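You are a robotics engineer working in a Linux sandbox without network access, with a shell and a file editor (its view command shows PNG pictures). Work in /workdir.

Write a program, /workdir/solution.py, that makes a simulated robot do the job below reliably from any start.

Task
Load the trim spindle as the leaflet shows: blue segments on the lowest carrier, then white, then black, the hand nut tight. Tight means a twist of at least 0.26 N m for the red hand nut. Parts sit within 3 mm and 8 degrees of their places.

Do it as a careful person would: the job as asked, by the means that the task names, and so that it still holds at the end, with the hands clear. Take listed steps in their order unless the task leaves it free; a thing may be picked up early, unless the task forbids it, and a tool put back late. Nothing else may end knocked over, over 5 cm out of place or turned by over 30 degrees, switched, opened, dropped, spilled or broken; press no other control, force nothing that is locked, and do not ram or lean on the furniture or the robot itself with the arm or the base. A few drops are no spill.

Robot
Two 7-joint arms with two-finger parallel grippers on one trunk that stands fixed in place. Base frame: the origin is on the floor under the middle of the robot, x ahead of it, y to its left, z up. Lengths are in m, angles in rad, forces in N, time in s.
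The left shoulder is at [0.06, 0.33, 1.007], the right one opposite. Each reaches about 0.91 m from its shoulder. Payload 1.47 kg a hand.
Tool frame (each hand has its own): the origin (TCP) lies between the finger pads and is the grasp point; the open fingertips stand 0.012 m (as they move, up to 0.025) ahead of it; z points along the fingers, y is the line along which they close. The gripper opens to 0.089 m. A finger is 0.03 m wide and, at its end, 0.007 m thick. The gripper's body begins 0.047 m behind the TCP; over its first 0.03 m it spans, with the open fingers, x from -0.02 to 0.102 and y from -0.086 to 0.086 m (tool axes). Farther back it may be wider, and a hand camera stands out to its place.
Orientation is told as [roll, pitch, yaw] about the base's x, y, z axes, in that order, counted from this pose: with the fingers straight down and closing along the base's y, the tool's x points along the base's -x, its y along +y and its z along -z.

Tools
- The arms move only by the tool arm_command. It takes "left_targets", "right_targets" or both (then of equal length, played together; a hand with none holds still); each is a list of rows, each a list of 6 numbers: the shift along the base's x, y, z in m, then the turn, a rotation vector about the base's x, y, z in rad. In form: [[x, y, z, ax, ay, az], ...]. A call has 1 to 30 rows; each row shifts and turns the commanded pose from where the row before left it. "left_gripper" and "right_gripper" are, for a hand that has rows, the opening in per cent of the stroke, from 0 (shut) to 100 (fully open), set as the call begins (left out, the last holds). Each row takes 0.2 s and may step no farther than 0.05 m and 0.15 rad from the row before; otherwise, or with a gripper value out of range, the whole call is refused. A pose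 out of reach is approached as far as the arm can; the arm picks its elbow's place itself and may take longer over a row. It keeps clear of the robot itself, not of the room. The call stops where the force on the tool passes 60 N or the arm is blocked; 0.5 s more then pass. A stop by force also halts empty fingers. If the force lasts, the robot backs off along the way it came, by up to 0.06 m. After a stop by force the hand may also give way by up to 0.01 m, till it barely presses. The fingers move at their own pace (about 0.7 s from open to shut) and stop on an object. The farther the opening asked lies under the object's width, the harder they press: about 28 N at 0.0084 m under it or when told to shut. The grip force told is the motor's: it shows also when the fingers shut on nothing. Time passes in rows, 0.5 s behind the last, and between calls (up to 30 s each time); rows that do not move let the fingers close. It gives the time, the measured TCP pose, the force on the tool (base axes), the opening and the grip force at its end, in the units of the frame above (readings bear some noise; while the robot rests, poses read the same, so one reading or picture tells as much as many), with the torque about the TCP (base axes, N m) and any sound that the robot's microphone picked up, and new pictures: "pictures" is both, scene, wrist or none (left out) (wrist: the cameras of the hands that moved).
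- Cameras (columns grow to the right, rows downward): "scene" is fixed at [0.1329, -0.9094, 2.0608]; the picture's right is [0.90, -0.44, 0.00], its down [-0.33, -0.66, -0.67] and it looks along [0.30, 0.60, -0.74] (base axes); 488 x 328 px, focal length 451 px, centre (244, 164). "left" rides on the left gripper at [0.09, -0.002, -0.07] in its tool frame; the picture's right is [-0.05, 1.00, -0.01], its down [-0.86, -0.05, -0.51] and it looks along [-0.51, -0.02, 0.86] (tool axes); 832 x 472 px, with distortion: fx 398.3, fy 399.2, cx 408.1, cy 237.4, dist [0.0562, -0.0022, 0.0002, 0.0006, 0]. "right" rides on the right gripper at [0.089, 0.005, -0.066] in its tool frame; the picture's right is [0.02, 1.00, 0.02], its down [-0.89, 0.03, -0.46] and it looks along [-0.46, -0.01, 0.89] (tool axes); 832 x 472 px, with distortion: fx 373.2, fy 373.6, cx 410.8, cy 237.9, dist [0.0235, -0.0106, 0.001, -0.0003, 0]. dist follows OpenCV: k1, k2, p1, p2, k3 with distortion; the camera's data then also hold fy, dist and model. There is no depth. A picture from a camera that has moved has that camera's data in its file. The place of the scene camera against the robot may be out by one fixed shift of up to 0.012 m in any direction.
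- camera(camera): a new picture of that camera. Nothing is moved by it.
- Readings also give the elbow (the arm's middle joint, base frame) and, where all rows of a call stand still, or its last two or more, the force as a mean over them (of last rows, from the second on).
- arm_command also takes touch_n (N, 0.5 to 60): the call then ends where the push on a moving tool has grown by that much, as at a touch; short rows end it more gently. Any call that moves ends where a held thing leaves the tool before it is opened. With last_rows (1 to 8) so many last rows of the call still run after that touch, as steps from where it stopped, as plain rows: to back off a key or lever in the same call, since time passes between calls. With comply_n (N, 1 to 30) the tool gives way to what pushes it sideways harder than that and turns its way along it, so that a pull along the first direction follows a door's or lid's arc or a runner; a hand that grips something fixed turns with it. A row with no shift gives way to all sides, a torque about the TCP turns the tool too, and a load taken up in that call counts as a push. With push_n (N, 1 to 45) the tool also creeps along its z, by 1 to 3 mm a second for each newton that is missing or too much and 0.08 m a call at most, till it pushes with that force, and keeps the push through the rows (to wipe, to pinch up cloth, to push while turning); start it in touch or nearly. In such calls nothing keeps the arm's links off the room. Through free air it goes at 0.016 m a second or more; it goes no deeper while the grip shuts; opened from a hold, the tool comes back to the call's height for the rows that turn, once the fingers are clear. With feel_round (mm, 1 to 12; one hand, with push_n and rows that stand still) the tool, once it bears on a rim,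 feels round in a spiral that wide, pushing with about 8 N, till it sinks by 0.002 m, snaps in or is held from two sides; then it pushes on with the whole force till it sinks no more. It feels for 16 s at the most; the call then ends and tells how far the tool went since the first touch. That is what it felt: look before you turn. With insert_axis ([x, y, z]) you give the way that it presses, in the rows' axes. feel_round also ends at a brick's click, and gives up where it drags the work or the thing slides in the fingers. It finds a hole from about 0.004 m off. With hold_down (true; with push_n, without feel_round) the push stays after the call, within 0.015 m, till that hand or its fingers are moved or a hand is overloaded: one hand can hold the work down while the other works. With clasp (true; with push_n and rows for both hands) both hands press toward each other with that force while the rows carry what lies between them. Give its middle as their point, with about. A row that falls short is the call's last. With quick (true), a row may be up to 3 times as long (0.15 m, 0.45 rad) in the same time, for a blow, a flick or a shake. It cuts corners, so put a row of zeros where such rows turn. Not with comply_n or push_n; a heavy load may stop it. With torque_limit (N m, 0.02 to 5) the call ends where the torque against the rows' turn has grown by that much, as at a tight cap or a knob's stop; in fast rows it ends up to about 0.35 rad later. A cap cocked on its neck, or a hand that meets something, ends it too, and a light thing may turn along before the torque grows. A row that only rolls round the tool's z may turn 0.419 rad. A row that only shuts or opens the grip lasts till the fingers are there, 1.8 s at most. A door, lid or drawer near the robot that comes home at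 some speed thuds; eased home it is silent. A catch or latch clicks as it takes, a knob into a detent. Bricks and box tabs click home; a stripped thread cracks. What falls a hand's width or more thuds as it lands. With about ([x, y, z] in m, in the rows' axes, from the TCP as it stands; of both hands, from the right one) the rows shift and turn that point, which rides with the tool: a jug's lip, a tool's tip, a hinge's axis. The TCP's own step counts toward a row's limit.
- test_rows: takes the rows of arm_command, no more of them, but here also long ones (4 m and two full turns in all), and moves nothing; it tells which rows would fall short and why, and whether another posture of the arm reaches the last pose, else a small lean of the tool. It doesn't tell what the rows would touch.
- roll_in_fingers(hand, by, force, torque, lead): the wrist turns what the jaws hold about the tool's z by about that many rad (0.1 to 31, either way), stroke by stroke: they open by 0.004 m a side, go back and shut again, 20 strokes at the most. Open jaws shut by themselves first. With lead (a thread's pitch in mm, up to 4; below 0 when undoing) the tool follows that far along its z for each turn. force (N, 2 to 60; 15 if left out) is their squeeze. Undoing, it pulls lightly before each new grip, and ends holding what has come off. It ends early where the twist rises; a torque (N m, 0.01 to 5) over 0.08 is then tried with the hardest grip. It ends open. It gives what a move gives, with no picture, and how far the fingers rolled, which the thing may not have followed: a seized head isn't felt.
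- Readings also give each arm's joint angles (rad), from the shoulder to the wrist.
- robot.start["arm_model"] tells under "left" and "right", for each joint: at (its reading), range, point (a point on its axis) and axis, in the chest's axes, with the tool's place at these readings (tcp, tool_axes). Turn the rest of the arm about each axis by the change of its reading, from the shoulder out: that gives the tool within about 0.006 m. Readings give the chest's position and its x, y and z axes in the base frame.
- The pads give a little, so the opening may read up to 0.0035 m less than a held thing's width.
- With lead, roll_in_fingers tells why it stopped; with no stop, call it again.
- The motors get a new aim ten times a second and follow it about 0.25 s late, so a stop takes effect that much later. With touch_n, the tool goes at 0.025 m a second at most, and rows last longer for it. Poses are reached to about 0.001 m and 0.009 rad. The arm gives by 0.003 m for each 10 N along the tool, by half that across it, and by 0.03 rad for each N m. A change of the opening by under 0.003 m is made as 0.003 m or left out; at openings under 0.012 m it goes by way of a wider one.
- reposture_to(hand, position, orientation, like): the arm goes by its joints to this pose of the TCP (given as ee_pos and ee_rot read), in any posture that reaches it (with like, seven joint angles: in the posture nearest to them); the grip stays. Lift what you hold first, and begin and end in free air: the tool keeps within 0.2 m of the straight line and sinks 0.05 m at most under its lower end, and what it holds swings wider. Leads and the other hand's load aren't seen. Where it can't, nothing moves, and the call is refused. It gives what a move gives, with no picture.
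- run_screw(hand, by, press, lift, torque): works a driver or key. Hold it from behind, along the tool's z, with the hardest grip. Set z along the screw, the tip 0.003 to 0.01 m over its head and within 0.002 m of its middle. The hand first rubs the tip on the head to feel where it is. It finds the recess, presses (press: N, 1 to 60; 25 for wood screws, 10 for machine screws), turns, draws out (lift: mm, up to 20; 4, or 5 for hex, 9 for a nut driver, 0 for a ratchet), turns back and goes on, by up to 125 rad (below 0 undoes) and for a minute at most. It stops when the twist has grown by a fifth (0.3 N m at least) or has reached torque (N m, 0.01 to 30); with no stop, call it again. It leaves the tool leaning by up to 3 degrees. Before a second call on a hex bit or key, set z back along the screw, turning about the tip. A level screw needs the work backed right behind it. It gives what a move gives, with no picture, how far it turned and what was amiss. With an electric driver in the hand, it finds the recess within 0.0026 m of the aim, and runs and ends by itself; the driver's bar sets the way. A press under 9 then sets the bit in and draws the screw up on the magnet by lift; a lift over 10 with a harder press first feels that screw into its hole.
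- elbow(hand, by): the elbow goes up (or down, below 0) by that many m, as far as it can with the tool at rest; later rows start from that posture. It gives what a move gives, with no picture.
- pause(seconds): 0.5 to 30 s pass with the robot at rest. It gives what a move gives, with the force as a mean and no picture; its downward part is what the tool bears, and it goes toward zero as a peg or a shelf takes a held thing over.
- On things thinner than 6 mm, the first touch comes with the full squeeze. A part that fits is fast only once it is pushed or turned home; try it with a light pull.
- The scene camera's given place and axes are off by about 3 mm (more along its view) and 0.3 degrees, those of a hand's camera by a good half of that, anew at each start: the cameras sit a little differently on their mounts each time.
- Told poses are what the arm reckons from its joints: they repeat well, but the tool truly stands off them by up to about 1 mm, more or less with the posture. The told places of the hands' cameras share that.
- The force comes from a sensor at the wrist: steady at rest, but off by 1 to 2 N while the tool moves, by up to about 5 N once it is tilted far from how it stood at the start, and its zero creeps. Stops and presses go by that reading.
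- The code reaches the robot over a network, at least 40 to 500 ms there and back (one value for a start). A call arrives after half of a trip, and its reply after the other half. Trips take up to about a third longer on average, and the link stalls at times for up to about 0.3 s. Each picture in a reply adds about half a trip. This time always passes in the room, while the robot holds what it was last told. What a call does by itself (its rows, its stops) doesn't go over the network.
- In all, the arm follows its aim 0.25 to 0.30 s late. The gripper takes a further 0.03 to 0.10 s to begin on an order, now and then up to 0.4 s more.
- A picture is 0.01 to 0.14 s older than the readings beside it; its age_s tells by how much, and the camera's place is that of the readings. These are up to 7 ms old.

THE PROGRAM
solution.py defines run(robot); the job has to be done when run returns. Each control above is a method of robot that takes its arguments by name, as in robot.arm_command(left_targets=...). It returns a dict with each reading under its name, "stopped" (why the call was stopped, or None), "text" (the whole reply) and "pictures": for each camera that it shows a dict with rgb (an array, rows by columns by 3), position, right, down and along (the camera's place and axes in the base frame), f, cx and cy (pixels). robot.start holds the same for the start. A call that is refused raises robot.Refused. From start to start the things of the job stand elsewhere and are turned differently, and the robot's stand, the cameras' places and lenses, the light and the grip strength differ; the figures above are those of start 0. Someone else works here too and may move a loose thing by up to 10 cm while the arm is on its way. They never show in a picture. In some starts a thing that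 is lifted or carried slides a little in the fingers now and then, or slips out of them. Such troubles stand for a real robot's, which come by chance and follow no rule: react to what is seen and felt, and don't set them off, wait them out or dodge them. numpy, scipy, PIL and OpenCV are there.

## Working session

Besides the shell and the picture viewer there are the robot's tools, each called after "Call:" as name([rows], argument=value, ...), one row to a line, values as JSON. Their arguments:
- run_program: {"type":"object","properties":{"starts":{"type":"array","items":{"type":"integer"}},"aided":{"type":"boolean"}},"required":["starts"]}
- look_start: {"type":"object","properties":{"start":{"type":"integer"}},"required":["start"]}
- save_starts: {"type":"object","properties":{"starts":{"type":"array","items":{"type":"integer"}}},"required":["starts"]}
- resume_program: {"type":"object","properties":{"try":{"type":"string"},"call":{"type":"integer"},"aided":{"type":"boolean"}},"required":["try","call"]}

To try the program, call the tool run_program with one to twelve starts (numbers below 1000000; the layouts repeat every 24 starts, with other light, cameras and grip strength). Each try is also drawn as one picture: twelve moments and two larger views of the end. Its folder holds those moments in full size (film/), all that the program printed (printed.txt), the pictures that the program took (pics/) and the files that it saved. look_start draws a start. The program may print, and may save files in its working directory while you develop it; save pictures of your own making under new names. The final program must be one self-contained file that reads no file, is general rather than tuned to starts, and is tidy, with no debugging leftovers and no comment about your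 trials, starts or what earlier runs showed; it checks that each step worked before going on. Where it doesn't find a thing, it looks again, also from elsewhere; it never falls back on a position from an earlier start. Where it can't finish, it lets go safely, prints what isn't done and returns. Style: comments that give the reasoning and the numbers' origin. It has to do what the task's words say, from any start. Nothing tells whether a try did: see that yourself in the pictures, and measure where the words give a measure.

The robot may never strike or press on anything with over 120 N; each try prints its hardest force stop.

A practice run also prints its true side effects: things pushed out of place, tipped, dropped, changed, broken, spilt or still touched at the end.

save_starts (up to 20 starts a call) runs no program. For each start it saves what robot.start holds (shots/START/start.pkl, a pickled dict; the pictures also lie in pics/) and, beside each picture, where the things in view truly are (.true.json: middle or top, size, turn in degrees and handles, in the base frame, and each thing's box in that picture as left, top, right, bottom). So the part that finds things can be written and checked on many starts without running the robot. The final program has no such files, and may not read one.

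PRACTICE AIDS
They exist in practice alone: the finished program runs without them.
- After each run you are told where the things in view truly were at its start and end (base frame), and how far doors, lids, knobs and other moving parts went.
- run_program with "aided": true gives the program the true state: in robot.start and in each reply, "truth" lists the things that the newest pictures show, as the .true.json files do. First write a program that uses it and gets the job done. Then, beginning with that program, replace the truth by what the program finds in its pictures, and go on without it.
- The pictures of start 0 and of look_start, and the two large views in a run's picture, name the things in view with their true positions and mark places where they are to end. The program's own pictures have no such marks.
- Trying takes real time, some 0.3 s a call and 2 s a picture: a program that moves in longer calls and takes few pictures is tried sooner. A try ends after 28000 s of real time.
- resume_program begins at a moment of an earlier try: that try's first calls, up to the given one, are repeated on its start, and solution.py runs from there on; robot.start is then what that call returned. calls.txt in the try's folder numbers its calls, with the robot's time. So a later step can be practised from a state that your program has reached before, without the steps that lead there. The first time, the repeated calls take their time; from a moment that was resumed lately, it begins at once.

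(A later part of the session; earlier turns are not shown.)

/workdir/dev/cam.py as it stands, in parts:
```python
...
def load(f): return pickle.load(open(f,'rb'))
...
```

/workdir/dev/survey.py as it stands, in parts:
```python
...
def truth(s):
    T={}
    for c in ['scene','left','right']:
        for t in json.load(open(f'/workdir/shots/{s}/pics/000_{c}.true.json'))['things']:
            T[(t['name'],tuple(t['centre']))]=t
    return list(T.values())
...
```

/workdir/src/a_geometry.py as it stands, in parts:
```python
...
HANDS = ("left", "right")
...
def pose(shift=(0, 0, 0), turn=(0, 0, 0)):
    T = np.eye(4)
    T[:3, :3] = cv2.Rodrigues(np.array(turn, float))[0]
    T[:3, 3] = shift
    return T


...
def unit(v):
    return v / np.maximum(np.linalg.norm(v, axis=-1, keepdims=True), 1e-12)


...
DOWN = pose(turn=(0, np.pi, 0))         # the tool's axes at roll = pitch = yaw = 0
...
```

```bash
cd /workdir && cat solution.py && ls runs/006_start0 && cat dev/survey.py && cat dev/mont.py && python -c "
import pickle
st=pickle.load(open('shots/0/start.pkl','rb'))
print({k:v for k,v in st.items() if k!='pictures'})
print({k:v for k,v in st['pictures']['left'].items() if k!='rgb'})
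"
```

```text
import numpy as np, cv2, pickle
from scipy.spatial.transform import Rotation as Rot
R0=np.diag([-1.,1.,-1.])
SH={'left':np.array([0.06,0.33]),'right':np.array([0.06,-0.33])}
def wrap(a): return (a+np.pi)%(2*np.pi)-np.pi
def rv(v): return Rot.from_rotvec(v).as_matrix()
def R_of(rpy): return Rot.from_euler('xyz',rpy).as_matrix()@R0
def tool(yaw,pitch=0,roll=0): return R_of([roll,pitch,yaw])
def split(R):
    z=R[:,2]; ax=np.cross([0,0,-1],z); s=np.linalg.norm(ax)
    lean=ax/s*np.arctan2(s,-z[2]) if s>1e-9 else np.zeros(3)
    M=rv(-lean)@R@R0
    return np.arctan2(M[1,0],M[0,0]),lean
class Bot:
    def __init__(s,robot):
        s.r=robot; s.last=robot.start; s.truth=robot.start.get('truth')
    def p(s,h): return np.array(s.last[h+'_ee_pos'],float)
    def R(s,h): return R_of(s.last[h+'_ee_rot'])
    def rows(s,h,rows,grip=None,tag='',**kw):
        a={h+'_targets':[[float(x) for x in r] for r in rows]}
        if grip is not None: a[h+'_gripper']=float(grip)
        return s.got(h,s.r.arm_command(**a,**kw),tag)
    def got(s,h,L,tag=''):
        s.last=L; s.truth=L.get('truth')
        ex={k:v for k,v in L.items() if k not in s.r.start and 'allow' not in k}
        print(tag,h[0],L[h+'_ee_pos'],L[h+'_ee_rot'],'F',L[h+'_force'],'T',L[h+'_wrist_torque'],'w',L[h+'_width'],L[h+'_gripper_force'],'q',np.round(L[h+'_joint angles'],2).tolist(),L['stopped'] or '',ex or '')
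        return L
    def move(s,h,p=None,R=None,grip=None,step=0.04,n=None,**kw):
        p0,Ra=s.p(h),s.R(h)
        p=p0 if p is None else np.array(p,float)
        if R is None: R=Ra
        y0,l0=split(Ra); y1,l1=split(R)
        az=lambda q: np.arctan2(*(q[:2]-SH[h])[::-1])
        sg=1 if h=='left' else -1
        q=sg*s.last[h+'_joint angles'][6]-(az(p)-az(p0))
        dy=wrap(q+y1-y0)-q
        n=n or int(max(1,np.ceil(np.linalg.norm(p-p0)/step),np.ceil((abs(dy)+np.linalg.norm(l1-l0))/0.14)))
        rows=[];Rp=Ra
        for i in range(1,n+1):
            t=i/n; Rn=rv(l0+(l1-l0)*t)@tool(y0+dy*t)
            rows.append([*((p-p0)/n),*Rot.from_matrix(Rn@Rp.T).as_rotvec()]); Rp=Rn
        for i in range(0,n,30): L=s.rows(h,rows[i:i+30],grip,**kw)
        print('      err mm',np.round((s.p(h)-p)*1e3,1),'mrad',np.round(Rot.from_matrix(s.R(h)@R.T).as_rotvec()*1e3))
        return L
    def grip(s,h,g): return s.rows(h,[[0]*6],g,tag='grip')
    def pic(s,h,name):
        L=s.r.camera(camera=h)
        P=dict(L['pictures'][h]); P['state']={k:v for k,v in s.last.items() if k!='pictures'}; P['truth']=L.get('truth'); P['hand']=h
        pickle.dump(P,open(f'{name}.pkl','wb'))
        return L
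    def look(s,h,at,yaw,pitch,dist,name):
        R=tool(yaw,pitch); c=np.array([0.09,0,-0.07]); d=np.array([-0.38,0,0.92])
        s.move(h,np.array(at)-R@(c+d*dist),R); s.pic(h,name)
    def thing(s,name): return [t for t in s.truth if name in t['name']]
def fk(m,q):
    R=np.eye(3); t=np.zeros(3); pts=[]
    for a,p,d in zip(m['axis'],m['point'],np.array(q)-m['at']):
        pts.append(R@p+t); Q=rv(np.array(a)*d); t=t+R@(np.array(p)-Q@p); R=R@Q
    return R@m['tcp']+t+[0,0,1.007], R@np.array(m['tool_axes']).T, pts
def run(robot):
    b=Bot(robot); z0=0.7365; h='left'
    for hh,q in (('right',[-0.3,-0.15,0,2.05,0,1.25,-1.5]),('left',[0.1,0.1,0,1.8,0,1.25,-1.5])):
        p,R,_=fk(robot.start['arm_model'][hh],q); print(p,R[:,2])
        b.got(hh,robot.reposture_to(hand=hh,position=p.tolist(),orientation=[0,0,float(split(R)[0])],like=q),'repost')
    def down(d,t=6,**k): return b.rows(h,[[0,0,-d/10,0,0,0]]*10,touch_n=t,tag='touch',**k)
    G=lambda w: w/0.0888*100
    # stand: lift and carry
    S=np.array([0.6728,0.2315,z0]); sw=np.radians(-106.3+180)
    b.move(h,S+[0,0,0.19],tool(sw),G(0.04)); b.pic(h,'s0'); print(b.thing('stand'))
    st=b.thing('stand')[0]['centre']
    if np.linalg.norm(S[:2]-st[:2])>0.003: S[:2]=st[:2]; b.move(h,S+[0,0,0.19],tool(sw))
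    b.move(h,S+[0,0,0.10],tool(sw)); b.grip(h,0); b.pic(h,'s1'); b.move(h,S+[0,0,0.11],tool(sw)); b.got(h,robot.pause(seconds=1),'weigh')
    S=np.array([0.625,0.2,z0]); sw=np.radians(35)
    b.move(h,S+[0,0,0.11],tool(sw)); down(0.012,8); b.got(h,robot.pause(seconds=1),'weigh'); b.grip(h,G(0.03)); S[:2]=b.p(h)[:2]; sw=split(b.R(h))[0]; print(b.thing('stand'))
    b.move(h,S+[0,0,0.19],tool(sw))
    segs={0:[0],1:[],2:[]}
    for lvl,c in enumerate(sorted(b.thing('carrier'),key=lambda t:t['centre'][0])):
        C=np.array([*c['centre'][:2],z0]); cw=np.radians(c['yaw']+180)
        b.move(h,C+[0,0,0.17],tool(cw),G(0.045)); b.move(h,C+[0,0,0.06],tool(cw)); b.pic(h,f'c{lvl}a'); b.move(h,C+[0,0,0.032],tool(cw)); b.grip(h,0); b.pic(h,f'c{lvl}b')
        b.move(h,C+[0,0,0.17],tool(cw)); b.got(h,robot.pause(seconds=1),'weigh'); b.move(h,S+[0,0,0.165],tool(sw+np.pi/2)); b.pic(h,f'c{lvl}c'); print(b.thing('carrier'),b.thing('stand'))
        L=down(0.05,8); 
        if L['stopped']: L=b.rows(h,[[0]*6]*2,push_n=8,feel_round=4,tag='feel')
        b.pic(h,f'c{lvl}d'); down(b.p(h)[2]-(z0+0.015+0.0315*lvl+0.028),8); b.grip(h,G(0.045)); b.move(h,S+[0,0,0.18]); b.pic(h,f'c{lvl}e'); print(b.thing('carrier'),b.thing('stand'))
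        # a segment
        sg=min(b.thing(['blue','black','black'][lvl]),key=lambda t:np.hypot(t['centre'][0]-.06,t['centre'][1]-.33)+t['centre'][2]*20)
        a=np.radians(sg['yaw']+90); u=np.array([np.cos(a),np.sin(a),0]); P=np.array([*sg['centre'][:2],z0])
        lean=-0.15 if lvl==0 else 0
        def tcp(P,a,dz):
            R=tool(a+np.pi,lean); return P+[0,0,0.005+dz]-R@[-0.006,0,0.020],R
        b.move(h,*tcp(P,a,0.15),G(0.076)); b.move(h,*tcp(P,a,0.03)); b.pic(h,f'g{lvl}a'); b.move(h,*tcp(P,a,0)); b.grip(h,0); b.pic(h,f'g{lvl}b'); b.move(h,*tcp(P,a,0.14)); 
        a=sw+np.pi+lvl*np.pi/2; P=S+0.0435*np.array([np.cos(a),np.sin(a),0])+[0,0,0.018+0.0315*lvl]
        b.move(h,*tcp(P,a,0.13-0.03*lvl)); b.move(h,*tcp(P,a,0.012),touch_n=8); b.pic(h,f'g{lvl}c'); print(tcp(P,a,0)[0]); down(0.016,4); b.pic(h,f'g{lvl}d'); b.grip(h,G(0.069)); b.move(h,*tcp(P,a,0.03)); b.pic(h,f'g{lvl}e'); b.move(h,*tcp(P,a,0.13-0.03*lvl))
        print(P,np.degrees(a)-90,[t for t in b.thing('segment') if t['centre'][2]>0.75])
    # nut by the right hand to the middle
    b.move(h,[0.5,0.33,z0+0.2],tool(1.5)); h='right'
    N=np.array([0.6811,-0.1149,z0]); R=tool(-1.0)
    b.move(h,N+[0,0,0.12],R,G(0.05)); b.move(h,N+[0,0,0.031],R); b.grip(h,0); b.pic(h,'n0'); b.move(h,N+[0,0,0.07],R); N=np.array([0.54,0.06,z0]); b.move(h,N+[0,0,0.07],R); b.move(h,N+[0,0,0.037],R); down(0.01,4); b.grip(h,G(0.05)); N[:2]=b.p(h)[:2]
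    b.move(h,N+[0,0,0.15],R)
    for w in (0.0888,0.076,0.062,0.045,0.03,0.012):
        b.move(h,[0.58,-0.11,z0+0.07],R,G(w)); b.move(h,[0.58,-0.11,z0+0.03],R); down(0.02,3); b.move(h,[0.58,-0.11,z0+0.07],R)
    b.move(h,[0.45,-0.4,z0+0.25],R); h='left'; R=tool(1.5)
    b.move(h,N+[0,0,0.2],R,G(0.05)); b.move(h,N+[0,0,0.031],R); b.grip(h,0); b.pic(h,'n1'); b.move(h,N+[0,0,0.17],R); b.move(h,S+[0,0,0.165],R); b.pic(h,'n2'); down(0.02,3); b.pic(h,'n3')
    b.rows(h,[[0]*6]*2,push_n=6,feel_round=3,tag='feel'); b.pic(h,'n4')
    for i in range(5):
        L=b.got(h,robot.roll_in_fingers(hand=h,by=25,lead=1.25,torque=0.35),'roll'); print(b.thing('stand')); b.pic(h,f'n5{i}')
        if 'twist' in L['text']: break
    print(L['text'])
    b.move(h,S+[0,0,0.2]); b.pic(h,'n6')
c0a.pkl
c0b.pkl
c0c.pkl
c0d.pkl
c0e.pkl
c1a.pkl
c1b.pkl
c1c.pkl
c1d.pkl
c1e.pkl
c2a.pkl
c2b.pkl
c2c.pkl
c2d.pkl
c2e.pkl
calls.txt
film
film.png
g0a.pkl
g0b.pkl
g0c.pkl
g0d.pkl
g0e.pkl
g1a.pkl
g1b.pkl
g1c.pkl
g1d.pkl
g1e.pkl
g2a.pkl
g2b.pkl
g2c.pkl
g2d.pkl
g2e.pkl
n0.pkl
n1.pkl
n2.pkl
n3.pkl
n4.pkl
n50.pkl
n51.pkl
n6.pkl
pics
printed.txt
s0.pkl
s1.pkl
solution.py
import pickle, json, numpy as np, cv2
def truth(s):
    T={}
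    for c in ['scene','left','right']:
        for t in json.load(open(f'/workdir/shots/{s}/pics/000_{c}.true.json'))['things']:
            T[(t['name'],tuple(t['centre']))]=t
    return list(T.values())
if __name__=='__main__':
  for s in range(24):
    T=truth(s)
    d=pickle.load(open(f'shots/{s}/start.pkl','rb'))
    print('--',s,len(T),d['left_ee_pos'],d['right_ee_pos'],d['chest position'], np.round(d['pictures']['scene']['position'],2))
    seen=set()
    for t in T:
        if 'segment' in t['name']:
            k=(tuple(t['size']),t['tilt'])
            if k in seen: continue
            seen.add(k)
        print('   ',t['name'],t['centre'],t['size'],t['yaw'],t['tilt'],t['foot_top_z'],{k:v for k,v in t.items() if k not in('name','centre','size','yaw','tilt','foot_top_z','box')})
    S=np.array([t['centre'] for t in T if 'segment' in t['name']]); print('    seg range',len(S),S.min(0),S.max(0))
  for k in range(2):
    ims=[pickle.load(open(f'shots/{s}/start.pkl','rb'))['pictures']['scene']['rgb'] for s in range(12*k,12*k+12)]
    print([i.shape for i in ims])
    ims=[cv2.resize(i,(488,328)) for i in ims]
    cv2.imwrite(f'dev/scenes{k}.png',np.vstack([np.hstack(ims[i*3:i*3+3]) for i in range(4)])[:,:,::-1])
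import sys,pickle,numpy as np,cv2
out=sys.argv[1]; cols=int(sys.argv[2]); ims=[]
for f in sys.argv[3:]:
    im=pickle.load(open(f,'rb'))['rgb'][:,:,::-1] if f.endswith('pkl') else cv2.imread(f)
    im=np.ascontiguousarray(im[::-1,::-1]); cv2.putText(im,f.split('/')[-1],(5,15),0,0.5,(0,255,255)); ims.append(im)
while len(ims)%cols: ims.append(ims[0]*0)
cv2.imwrite(out,np.vstack([np.hstack(ims[i:i+cols]) for i in range(0,len(ims),cols)]))
{'stopped': None, 'text': 'clock: 0.0\nleft_ee_pos: [0.4289, 0.2651, 1.0154]\nleft_ee_rot: [0.0, 0.0, 0.0]\nleft_force: [0.0, 0.0, 0.0]\nleft_wrist_torque: [0.0, 0.0, 0.0]\nleft_width: 0.0888\nleft_gripper_force: 0.1\nleft_joint angles: [1.253, -0.595, -0.867, 2.227, -0.454, 1.351, -2.557]\nleft_elbow: [0.056, 0.4718, 1.2689]\nright_ee_pos: [0.4426, -0.1335, 1.0204]\nright_ee_rot: [0.0, 0.002, 0.0]\nright_force: [0.0, 0.0, 0.0]\nright_wrist_torque: [0.0, 0.0, 0.0]\nright_width: 0.0888\nright_gripper_force: 0.2\nright_joint angles: [0.983, -0.18, -0.471, 2.058, -0.086, 1.246, -2.595]\nright_elbow: [0.0761, -0.349, 1.3041]\nchest position: [0.0001, 0.0001, 1.0069]\nchest axes: [[1.0, 0.0001, 0.0], [-0.0001, 1.0, 0.0], [0.0, 0.0, 1.0]]', 'clock': 0.0, 'left_ee_pos': [0.4289, 0.2651, 1.0154], 'left_ee_rot': [0.0, 0.0, 0.0], 'left_force': [0.0, 0.0, 0.0], 'left_wrist_torque': [0.0, 0.0, 0.0], 'left_width': 0.0888, 'left_gripper_force': 0.1, 'left_joint angles': [1.253, -0.595, -0.867, 2.227, -0.454, 1.351, -2.557], 'left_elbow': [0.056, 0.4718, 1.2689], 'right_ee_pos': [0.4426, -0.1335, 1.0204], 'right_ee_rot': [0.0, 0.002, 0.0], 'right_force': [0.0, 0.0, 0.0], 'right_wrist_torque': [0.0, 0.0, 0.0], 'right_width': 0.0888, 'right_gripper_force': 0.2, 'right_joint angles': [0.983, -0.18, -0.471, 2.058, -0.086, 1.246, -2.595], 'right_elbow': [0.0761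, -0.349, 1.3041], 'chest position': [0.0001, 0.0001, 1.0069], 'chest axes': [[1.0, 0.0001, 0.0], [-0.0001, 1.0, 0.0], [0.0, 0.0, 1.0]], 'arm_model': {'left': {'at': [1.25332, -0.59463, -0.86743, 2.22652, -0.45344, 1.35141, -2.55638], 'range': [[-3.05433, 3.05433], [-2.02458, 2.05949], [-3.05433, 3.05433], [-0.05236, 3.15905], [-3.05433, 3.05433], [-1.65806, 3.10669], [-3.05433, 3.05433]], 'point': [[0.06, 0.33, 0.0], [0.06, 0.33, 0.0], [0.0088, 0.4859, 0.2427], [0.0556, 0.4717, 0.2617], [0.3656, 0.3069, 0.2551], [0.3656, 0.3069, 0.2551], [0.4289, 0.2649, 0.1581]], 'axis': [[0.0, 0.0, -1.0], [0.95, 0.3121, 0.0], [0.1748, -0.5322, -0.8284], [0.4174, 0.802, -0.4272], [-0.8134, 0.5393, 0.2179], [0.5527, 0.8334, 0.0004], [-0.0001, -0.0004, 1.0]], 'slides': [False, False, False, False, False, False, False], 'tcp': [0.4289, 0.265, 0.0083], 'tool_axes': [[-1.0, 0.0003, -0.0001], [0.0003, 1.0, 0.0004], [0.0001, 0.0004, -1.0]]}, 'right': {'at': [0.98314, -0.18029, -0.47072, 2.05862, -0.08535, 1.24686, -2.596], 'range': [[-3.05433, 3.05433], [-2.02458, 2.05949], [-3.05433, 3.05433], [-0.05236, 3.15905], [-3.05433, 3.05433], [-1.65806, 3.10669], [-3.05433, 3.05433]], 'point': [[0.06, -0.33, 0.0], [0.06, -0.33, 0.0], [0.0309, -0.3737, 0.2883], [0.0762, -0.3486, 0.2966], [0.378, -0.1728, 0.2602], [0.378, -0.1728, 0.2602], [0.4428, -0.1334, 0.1631]], 'axis': [[0.0, 0.0, 1.0], [-0.8323, 0.5544, 0.0], [-0.0994, -0.1492, 0.9838], [-0.4944, 0.8655, 0.0813], [0.8094, 0.4924, -0.3199], [-0.5196, 0.8544, 0.0006], [-0.0018, -0.0004, -1.0]], 'slides': [False, False, False, False, False, False, False], 'tcp': [0.4425, -0.1334, 0.0133], 'tool_axes': [[-1.0, -0.0008, 0.0018], [-0.0008, 1.0, -0.0004], [-0.0018, -0.0004, -1.0]]}}}
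{'position': array([0.3384, 0.2639, 1.0853]), 'right': array([0.0503, 0.9986, 0.0115]), 'down': array([ 0.8595, -0.0491,  0.5087]), 'along': array([ 0.5086, -0.0157, -0.8608]), 'f': 398.3, 'cx': 408.1, 'cy': 237.4, 'fy': 399.2, 'dist': array([ 0.0562, -0.0022,  0.0002,  0.0006,  0.    ]), 'model': 'radial', 'age_s': 0.106}
```

View /workdir/start0/pics/000_scene.png

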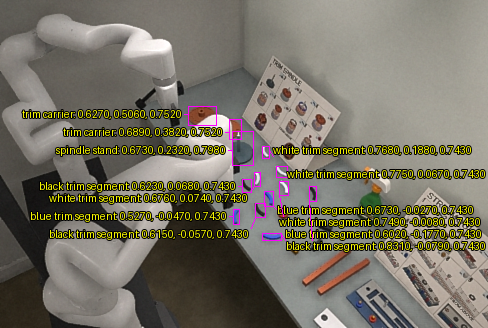

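View /workdir/dev/scenes0.png

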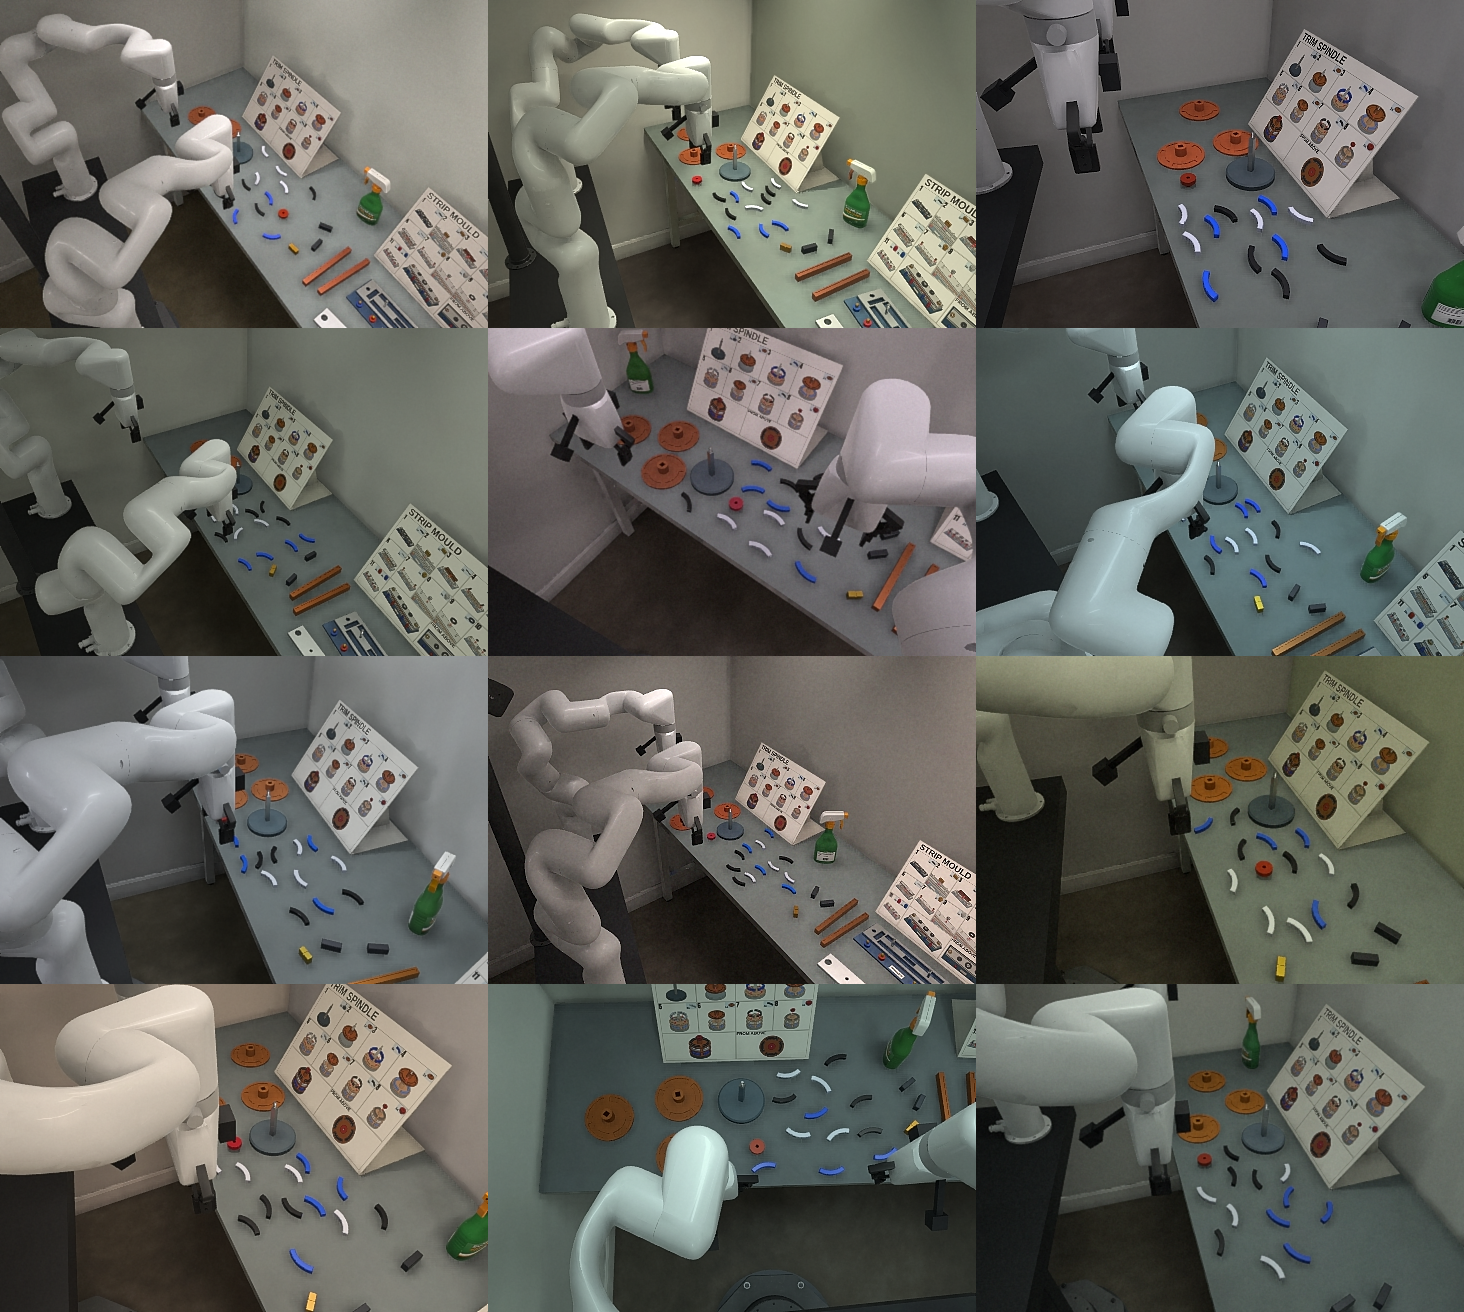

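```bash
cd /workdir && R=runs/006_start0; python dev/mont.py dev/m1.png 2 $R/g1a.pkl $R/g1b.pkl $R/g1c.pkl $R/g1e.pkl $R/c1a.pkl $R/c1c.pkl $R/n1.pkl $R/n2.pkl; cat $R/calls.txt | head -30; tail -5 $R/calls.txt
```

```text
1 2.5 s reposture_to
2 4.7 s reposture_to
3 7.0 s arm_command
4 7.3 s camera
5 8.9 s arm_command
6 10.3 s arm_command
7 10.5 s camera
8 11.6 s arm_command
9 13.3 s pause
10 15.1 s arm_command
11 18.6 s arm_command
12 20.4 s pause
13 22.3 s arm_command
14 23.8 s arm_command
15 26.2 s arm_command
16 27.5 s arm_command
17 27.8 s camera
18 28.9 s arm_command
19 30.0 s arm_command
20 30.2 s camera
21 32.1 s arm_command
22 33.8 s pause
23 35.6 s arm_command
24 35.8 s camera
25 39.5 s arm_command
26 39.7 s camera
27 42.6 s arm_command
28 43.8 s arm_command
29 45.1 s arm_command
30 45.4 s camera
161 325.4 s camera
162 397.4 s roll_in_fingers
163 397.6 s camera
164 398.9 s arm_command
165 399.2 s camera
```

View /workdir/dev/m1.png

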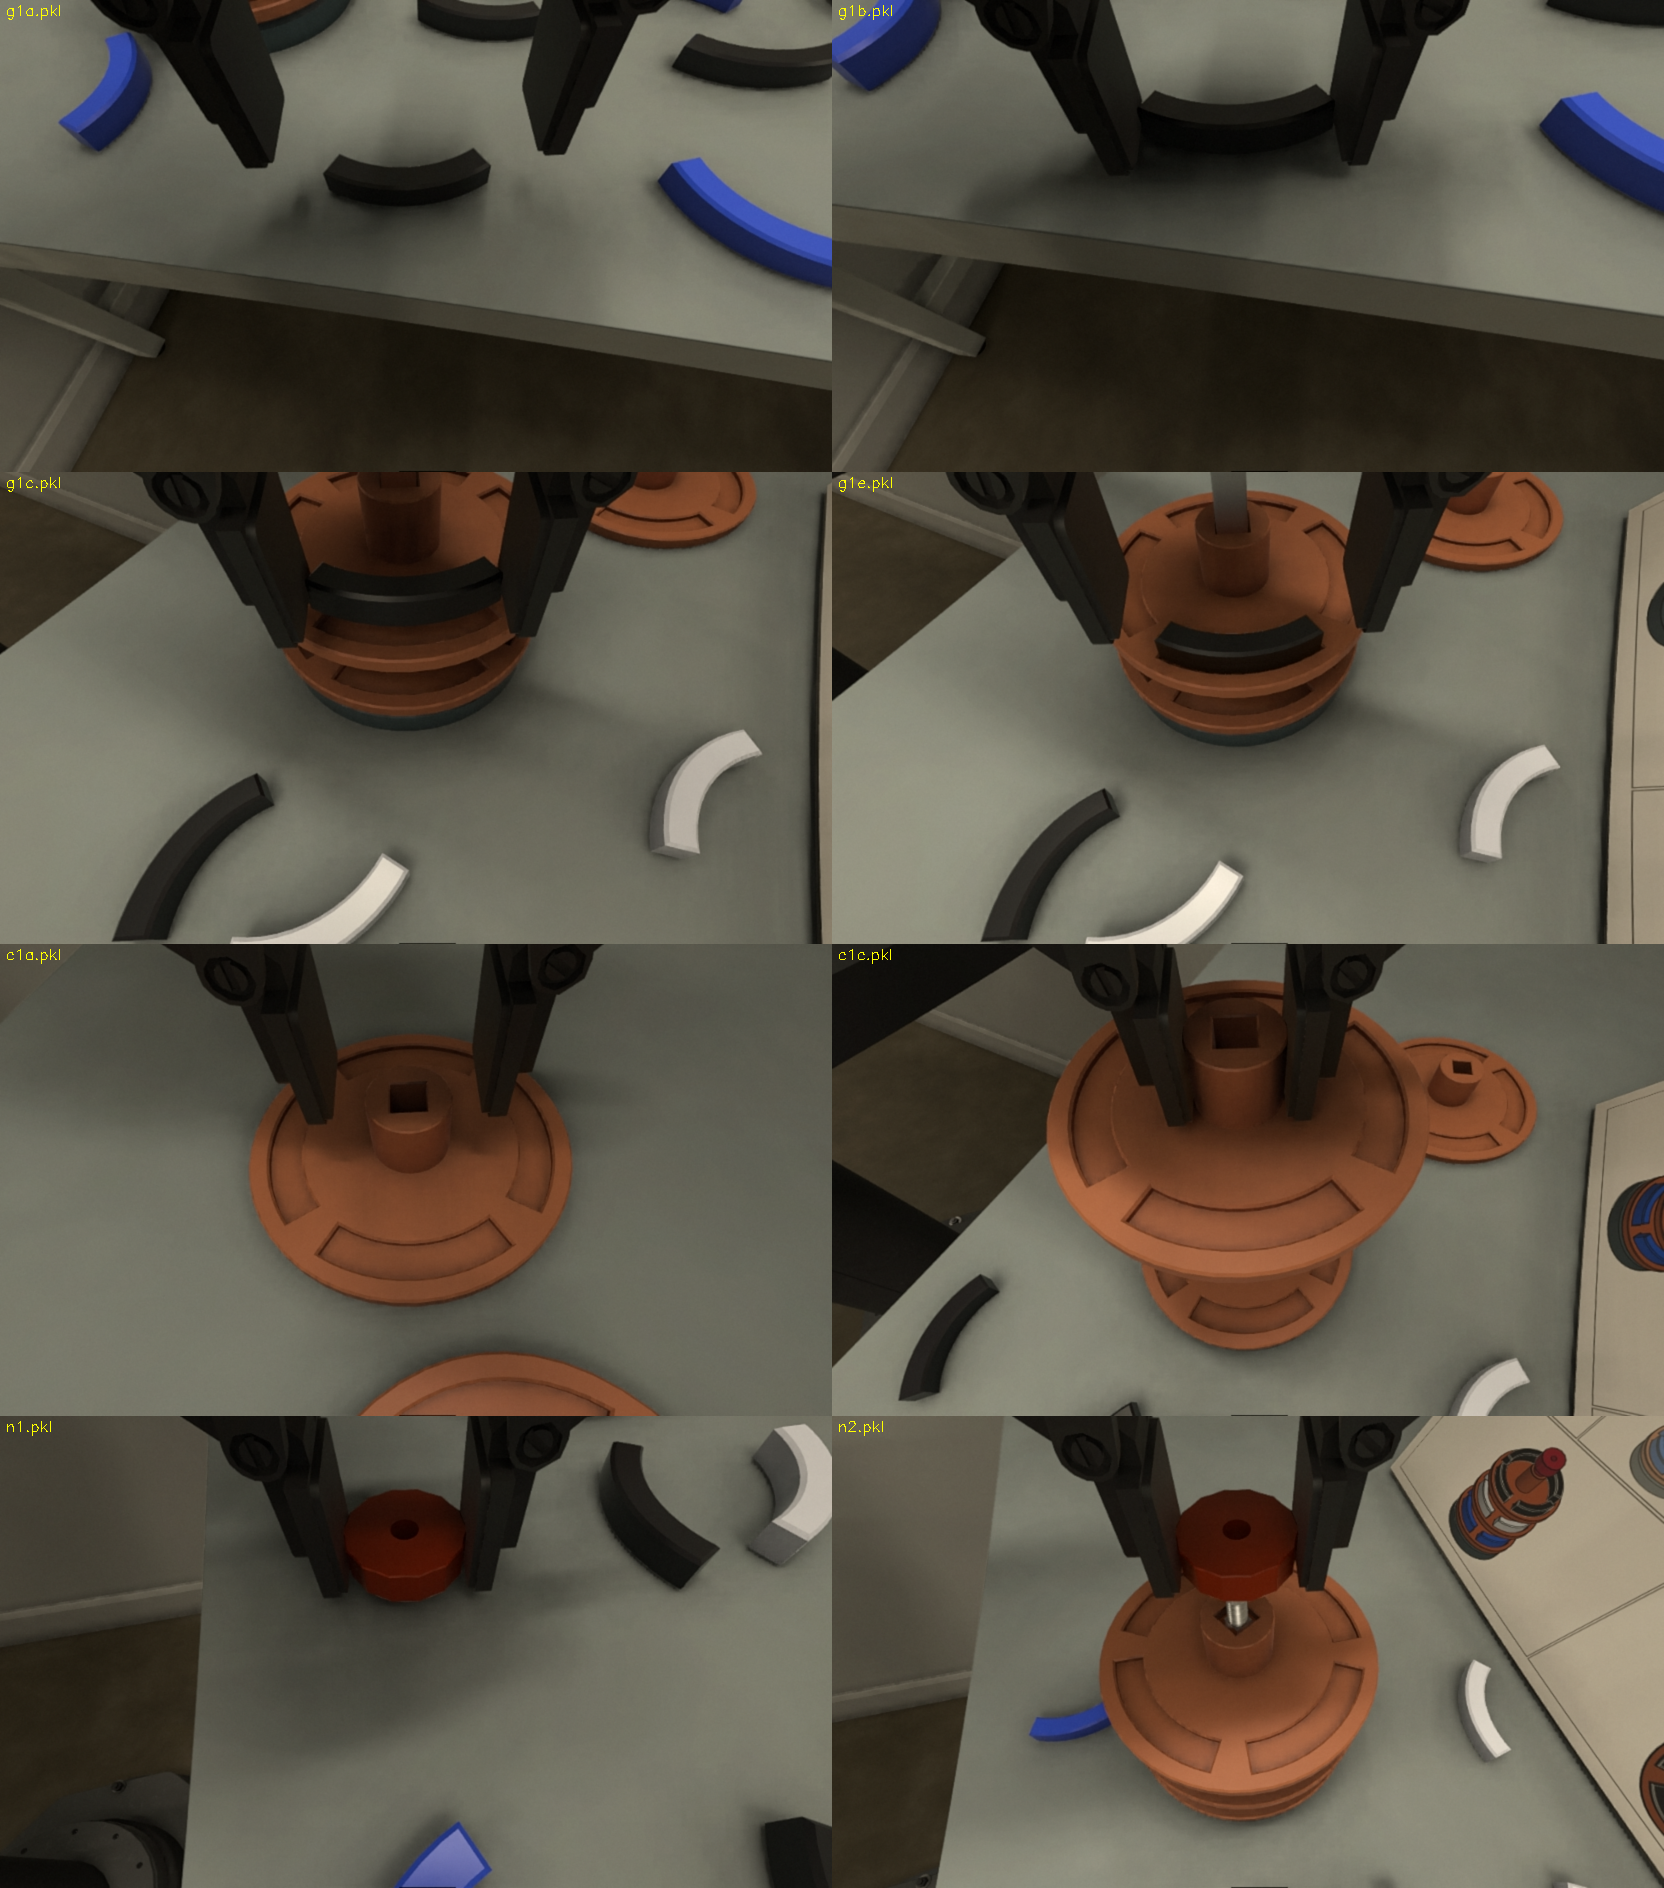

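Call:
save_starts(starts=[24,25,26,27,28,29,30,31])

```text
shots/24: start.pkl, pics/000_scene.true.json, pics/000_right.true.json, pics/000_left.true.json
shots/25: start.pkl, pics/000_scene.true.json, pics/000_right.true.json, pics/000_left.true.json
shots/26: start.pkl, pics/000_scene.true.json, pics/000_right.true.json, pics/000_left.true.json
shots/27: start.pkl, pics/000_scene.true.json, pics/000_right.true.json, pics/000_left.true.json
shots/28: start.pkl, pics/000_scene.true.json, pics/000_right.true.json, pics/000_left.true.json
shots/29: start.pkl, pics/000_scene.true.json, pics/000_right.true.json, pics/000_left.true.json
shots/30: start.pkl, pics/000_scene.true.json, pics/000_right.true.json, pics/000_left.true.json
shots/31: start.pkl, pics/000_scene.true.json, pics/000_right.true.json, pics/000_left.true.json
```

```bash
cd /workdir/dev && cat > q1.py <<'E'
import pickle,numpy as np,os
from survey import truth
np.set_printoptions(precision=3,suppress=True,linewidth=170)
for s in range(32):
    if not os.path.exists(f'../shots/{s}'): continue
    T=truth(s); d=pickle.load(open(f'../shots/{s}/start.pkl','rb'))
    dist=lambda t:(np.hypot(t['centre'][0]-.06,t['centre'][1]-.33),np.hypot(t['centre'][0]-.06,t['centre'][1]+.33))
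    S=sorted(min(dist(t)) for t in T if 'seg' in t['name']); C=sorted(min(dist(t)) for t in T if 'car' in t['name'])
    st=[t for t in T if 'stand' in t['name']][0]
    print(s,len(S),np.array(S[-3:]),np.array(C),st['centre'][:2],np.array(dist(st)),'tilt',max(t['tilt'] for t in T),np.round(d['left_ee_pos'],2),np.round(d['left_elbow'][1],2),np.round(d['right_ee_pos'],2))
E
python q1.py
```

```text
0 12 [0.761 0.762 0.811] [0.478 0.594 0.631] [0.673, 0.232] [0.621 0.832] tilt 0 [0.43 0.27 1.02] 0.47 [ 0.44 -0.13  1.02]
1 12 [0.76  0.781 0.785] [0.513 0.599 0.669] [0.682, 0.172] [0.642 0.799] tilt 0 [0.47 0.25 1.02] 0.51 [ 0.45 -0.1   1.04]
2 12 [0.714 0.766 0.783] [0.486 0.628 0.646] [0.707, 0.227] [0.655 0.854] tilt 0 [0.4  0.23 1.06] 0.4 [ 0.39 -0.06  1.05]
3 12 [0.722 0.725 0.728] [0.561 0.677 0.715] [0.733, 0.073] [0.72  0.784] tilt 0 [0.36 0.15 1.08] 0.42 [ 0.45 -0.28  0.98]
4 12 [0.692 0.742 0.76 ] [0.594 0.651 0.72 ] [0.665, -0.011] [0.694 0.684] tilt 0 [0.45 0.11 1.  ] 0.32 [ 0.48 -0.38  1.04]
5 12 [0.659 0.683 0.689] [0.613 0.752 0.763] [0.685, -0.061] [0.737 0.68 ] tilt 0 [0.51 0.1  1.03] 0.3 [ 0.37 -0.34  1.08]
6 12 [0.683 0.724 0.725] [0.559 0.673 0.703] [0.666, 0.053] [0.666 0.717] tilt 0 [0.44 0.14 1.03] 0.35 [ 0.41 -0.21  1.03]
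7 12 [0.735 0.739 0.77 ] [0.43  0.62  0.629] [0.642, 0.295] [0.583 0.854] tilt 0 [0.42 0.35 1.06] 0.23 [ 0.39 -0.06  1.07]
8 12 [0.755 0.765 0.779] [0.534 0.608 0.666] [0.728, 0.13] [0.697 0.811] tilt 0 [0.42 0.2  1.09] 0.44 [ 0.44 -0.15  1.04]
9 12 [0.719 0.784 0.803] [0.477 0.651 0.707] [0.683, 0.178] [0.641 0.804] tilt 0 [0.42 0.2  1.04] 0.44 [ 0.44 -0.15  1.07]
10 12 [0.71  0.763 0.767] [0.522 0.65  0.685] [0.714, 0.076] [0.702 0.77 ] tilt 0 [0.43 0.17 1.07] 0.38 [ 0.43 -0.18  1.08]
11 12 [0.728 0.741 0.779] [0.489 0.567 0.645] [0.719, 0.183] [0.675 0.835] tilt 0 [0.46 0.27 1.03] 0.51 [ 0.44 -0.13  1.  ]
12 12 [0.721 0.759 0.829] [0.495 0.65  0.706] [0.676, 0.219] [0.626 0.825] tilt 0 [0.42 0.33 1.07] 0.18 [ 0.45 -0.09  1.  ]
13 12 [0.672 0.687 0.697] [0.571 0.703 0.808] [0.719, 0.034] [0.722 0.753] tilt 0 [0.37 0.13 1.09] 0.41 [ 0.43 -0.29  1.07]
14 12 [0.718 0.729 0.778] [0.444 0.466 0.609] [0.609, 0.269] [0.552 0.813] tilt 0 [0.52 0.4  1.05] 0.26 [ 0.46 -0.02  1.09]
15 12 [0.743 0.748 0.755] [0.512 0.637 0.661] [0.681, 0.165] [0.643 0.794] tilt 0 [0.42 0.2  1.09] 0.46 [ 0.44 -0.15  0.99]
16 12 [0.692 0.72  0.733] [0.557 0.677 0.717] [0.676, 0.067] [0.67  0.733] tilt 0 [0.45 0.12 0.99] 0.32 [ 0.43 -0.18  1.07]
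17 12 [0.72  0.746 0.747] [0.449 0.482 0.601] [0.668, 0.249] [0.613 0.84 ] tilt 0 [0.39 0.34 1.08] 0.51 [ 0.44 -0.13  1.04]
18 12 [0.737 0.769 0.777] [0.523 0.542 0.665] [0.709, 0.133] [0.678 0.797] tilt 0 [0.4  0.23 1.09] 0.46 [ 0.37 -0.14  1.08]
19 12 [0.715 0.739 0.808] [0.452 0.591 0.621] [0.678, 0.275] [0.62  0.865] tilt 0 [0.38 0.27 1.1 ] 0.41 [ 0.46 -0.02  0.99]
20 12 [0.707 0.74  0.774] [0.531 0.626 0.688] [0.746, 0.148] [0.71  0.836] tilt 0 [0.35 0.17 1.09] 0.43 [ 0.42 -0.19  1.04]
21 12 [0.743 0.784 0.858] [0.5   0.629 0.645] [0.687, 0.233] [0.634 0.843] tilt 0 [0.5  0.42 1.08] 0.53 [ 0.51 -0.59  1.  ]
22 12 [0.733 0.776 0.823] [0.524 0.665 0.674] [0.723, 0.206] [0.674 0.853] tilt 0 [0.51 0.32 1.05] 0.51 [ 0.38 -0.08  1.07]
23 12 [0.734 0.762 0.767] [0.538 0.558 0.7  ] [0.684, 0.115] [0.66  0.766] tilt 0 [0.43 0.16 1.05] 0.37 [ 0.51 -0.25  1.01]
24 12 [0.761 0.762 0.811] [0.478 0.594 0.631] [0.673, 0.232] [0.621 0.832] tilt 0 [0.37 0.27 1.09] 0.51 [ 0.45 -0.11  1.01]
25 12 [0.76  0.781 0.784] [0.513 0.6   0.669] [0.682, 0.172] [0.642 0.799] tilt 0 [0.46 0.27 1.02] 0.51 [ 0.37 -0.13  1.08]
26 12 [0.714 0.766 0.783] [0.486 0.628 0.646] [0.707, 0.227] [0.655 0.854] tilt 0 [0.45 0.29 1.05] 0.53 [ 0.39 -0.07  1.06]
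27 12 [0.722 0.725 0.728] [0.561 0.677 0.715] [0.733, 0.073] [0.72  0.784] tilt 0 [0.45 0.12 1.04] 0.34 [ 0.45 -0.28  1.02]
28 12 [0.692 0.742 0.76 ] [0.594 0.651 0.72 ] [0.665, -0.011] [0.694 0.684] tilt 0 [0.46 0.05 0.99] 0.29 [ 0.39 -0.35  1.06]
29 12 [0.659 0.683 0.689] [0.613 0.752 0.763] [0.685, -0.061] [0.737 0.68 ] tilt 0 [0.46 0.06 0.99] 0.3 [ 0.45 -0.29  1.  ]
30 12 [0.683 0.724 0.725] [0.559 0.673 0.703] [0.666, 0.053] [0.666 0.717] tilt 0 [0.43 0.17 1.03] 0.37 [ 0.41 -0.22  1.06]
31 12 [0.735 0.739 0.77 ] [0.43  0.62  0.629] [0.642, 0.295] [0.583 0.854] tilt 0 [0.33 0.21 1.13] 0.48 [ 0.38 -0.09  1.06]
```

```bash
cd /workdir && cat > dev/kin.py <<'E'
import re,pickle,numpy as np
exec(open('/workdir/src/a_geometry.py').read())
st=pickle.load(open('/workdir/shots/0/start.pkl','rb'))
for h in HANDS:
    m=st['arm_model'][h]; P=np.array(m['point']); A=np.array(m['axis'])
    z=np.array(m['tool_axes'][2]); d=np.array(m['tcp'])-P[5]
    print(h,np.linalg.norm(P[3]-P[0]),np.linalg.norm(P[4]-P[3]),np.arccos(abs(unit(P[4]-P[3])@A[4])),d@z,np.linalg.norm(d-(d@z)*z))
UP,FORE,KINK=0.2976,0.351,0.2225
def posture(sh,T):
    x,z=T[...,:3,0],T[...,:3,2]
    foot=T[...,:3,3]-0.247*z-sh
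    fore=unit(foot*(1,1,0))
    for _ in range(4):
        u=unit(fore-(fore*z).sum(-1,keepdims=True)*z)
        w=foot-0.076*u; d=np.linalg.norm(w,axis=-1,keepdims=True)
        el=np.arcsin(w[...,2:]/d)-np.arccos(np.clip((d*d+FORE**2-UP**2)/(2*d*FORE),-1,1))-KINK
        fore=unit(w*(1,1,0))*np.cos(el)+np.sin(el)*(0,0,1)
    return d[...,0],np.arccos((fore*z).sum(-1)),np.arctan2(-(np.cross(u,x)*z).sum(-1),(u*x).sum(-1))
last=None
for l in open('/workdir/runs/006_start0/printed.txt'):
    m=re.match(r'\S* ?([lr]) (\[.*?\]) (\[.*?\]) F.* q (\[.*?\])',l)
    if not m: continue
    p,r,q=(eval(m[i]) for i in (2,3,4))
    if last is not None and np.hypot(p[0]-last[0],p[1]-last[1])<.01: continue
    last=p
    T=pose(p,Rotation.from_euler('xyz',r).as_rotvec())@DOWN
    print(m[1],p,r,np.round(posture(np.array([.06,.33 if m[1]=='l' else -.33,1.007]),T),2),q)
E
python dev/kin.py
```

```text
left 0.29763255870284083 0.3511446995185888 0.22275526118601258 0.24678956999999999 0.07594510183731877
right 0.2976238565706721 0.3511607039519086 0.22274480693734477 0.24676813999999997 0.07601257871096814
r [0.4716, -0.4573, 1.0193] [-0.003, 0.0, -1.941] [0.44 1.24 1.5 ] [-0.29, -0.15, -0.0, 2.06, -0.0, 1.24, -1.5]
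l [0.5624, 0.2794, 1.0075] [0.006, -0.002, 1.541] [ 0.5   1.25 -1.5 ] [0.25, 0.1, -0.16, 1.81, 0.01, 1.24, -1.51]
l [0.6727, 0.2315, 0.9286] [-0.005, 0.004, 1.29] [ 0.57  1.19 -1.7 ] [0.23, 0.55, -0.09, 1.41, 0.06, 1.18, -1.73]
l [0.6255, 0.2021, 0.851] [0.002, 0.003, 0.618] [ 0.51  0.93 -2.3 ] [0.19, 0.49, 0.04, 1.72, -0.02, 0.93, -2.29]
l [0.5383, 0.3259, 0.906] [-0.002, 0.002, 1.623] [ 0.43  0.93 -1.51] [0.12, 0.1, -0.12, 2.11, 0.02, 0.93, -1.52]
l [0.6265, 0.1993, 0.9027] [-0.002, 0.0, 2.178] [ 0.52  1.05 -0.74] [0.32, 0.43, -0.11, 1.66, 0.05, 1.05, -0.77]
l [0.5329, 0.2029, 0.911] [0.002, -0.148, 1.864] [ 0.46  1.08 -0.89] [0.36, 0.19, -0.05, 1.96, -0.13, 1.08, -0.9]
l [0.5846, 0.1708, 0.9085] [0.003, -0.152, 0.609] [ 0.47  0.89 -2.1 ] [0.24, 0.26, 0.11, 1.92, -0.2, 0.89, -2.08]
l [0.6278, 0.5058, 0.9063] [-0.002, 0.0, 1.887] [ 0.54  1.08 -1.55] [-0.14, 0.48, -0.2, 1.59, 0.1, 1.09, -1.62]
l [0.6265, 0.2009, 0.9014] [0.002, -0.005, 2.178] [ 0.53  1.06 -0.74] [0.34, 0.44, -0.14, 1.66, 0.06, 1.06, -0.78]
l [0.5096, 0.0723, 0.9108] [-0.002, -0.004, 0.311] [ 0.47  0.98 -2.31] [0.3, 0.22, 0.23, 1.94, -0.06, 0.98, -2.26]
l [0.6552, 0.1586, 0.9121] [0.0, 0.0, 2.18] [ 0.56  1.15 -0.68] [0.38, 0.56, -0.13, 1.44, 0.08, 1.15, -0.73]
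l [0.6886, 0.3811, 0.9064] [0.005, 0.0, 1.955] [ 0.57  1.17 -1.27] [0.0, 0.61, -0.12, 1.37, 0.08, 1.17, -1.31]
l [0.6264, 0.2007, 0.9011] [-0.003, 0.002, 2.176] [ 0.52  1.04 -0.74] [0.33, 0.43, -0.13, 1.67, 0.06, 1.04, -0.78]
l [0.617, 0.0679, 0.9116] [-0.002, 0.002, 0.035] [ 0.56  1.14 -2.67] [0.21, 0.56, 0.3, 1.46, -0.17, 1.15, -2.57]
l [0.6663, 0.2286, 0.9133] [0.003, -0.002, -2.534] [0.56 1.14 0.77] [0.44, 0.56, -0.37, 1.46, 0.22, 1.16, 0.64]
l [0.5005, 0.3282, 0.9377] [-0.003, 0.0, 1.506] [ 0.4   1.   -1.63] [0.22, -0.07, -0.22, 2.2, -0.02, 1.0, -1.62]
r [0.6819, -0.1155, 0.8566] [-0.003, 0.002, -0.996] [0.59 1.13 1.81] [0.15, 0.78, 0.28, 1.25, -0.21, 1.14, -1.7]
r [0.54, 0.059, 0.806] [0.0, -0.004, -1.006] [0.54 0.91 1.45] [0.43, 0.7, 0.32, 1.55, -0.26, 0.93, -1.3]
r [0.5804, -0.1093, 0.8078] [0.002, 0.004, -1.004] [0.49 0.8  1.74] [0.12, 0.53, 0.31, 1.83, -0.21, 0.82, -1.6]
r [0.4504, -0.4002, 0.9866] [0.001, 0.0, -1.0] [0.39 1.15 2.32] [-0.32, -0.26, 0.13, 2.25, 0.04, 1.14, -2.35]
l [0.5399, 0.0621, 0.9364] [-0.002, -0.002, 1.499] [ 0.51  1.09 -1.13] [0.48, 0.29, 0.04, 1.76, -0.02, 1.09, -1.12]
l [0.6268, 0.1996, 0.902] [-0.005, -0.002, 1.503] [ 0.52  1.04 -1.41] [0.26, 0.43, -0.04, 1.67, 0.01, 1.04, -1.42]
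```

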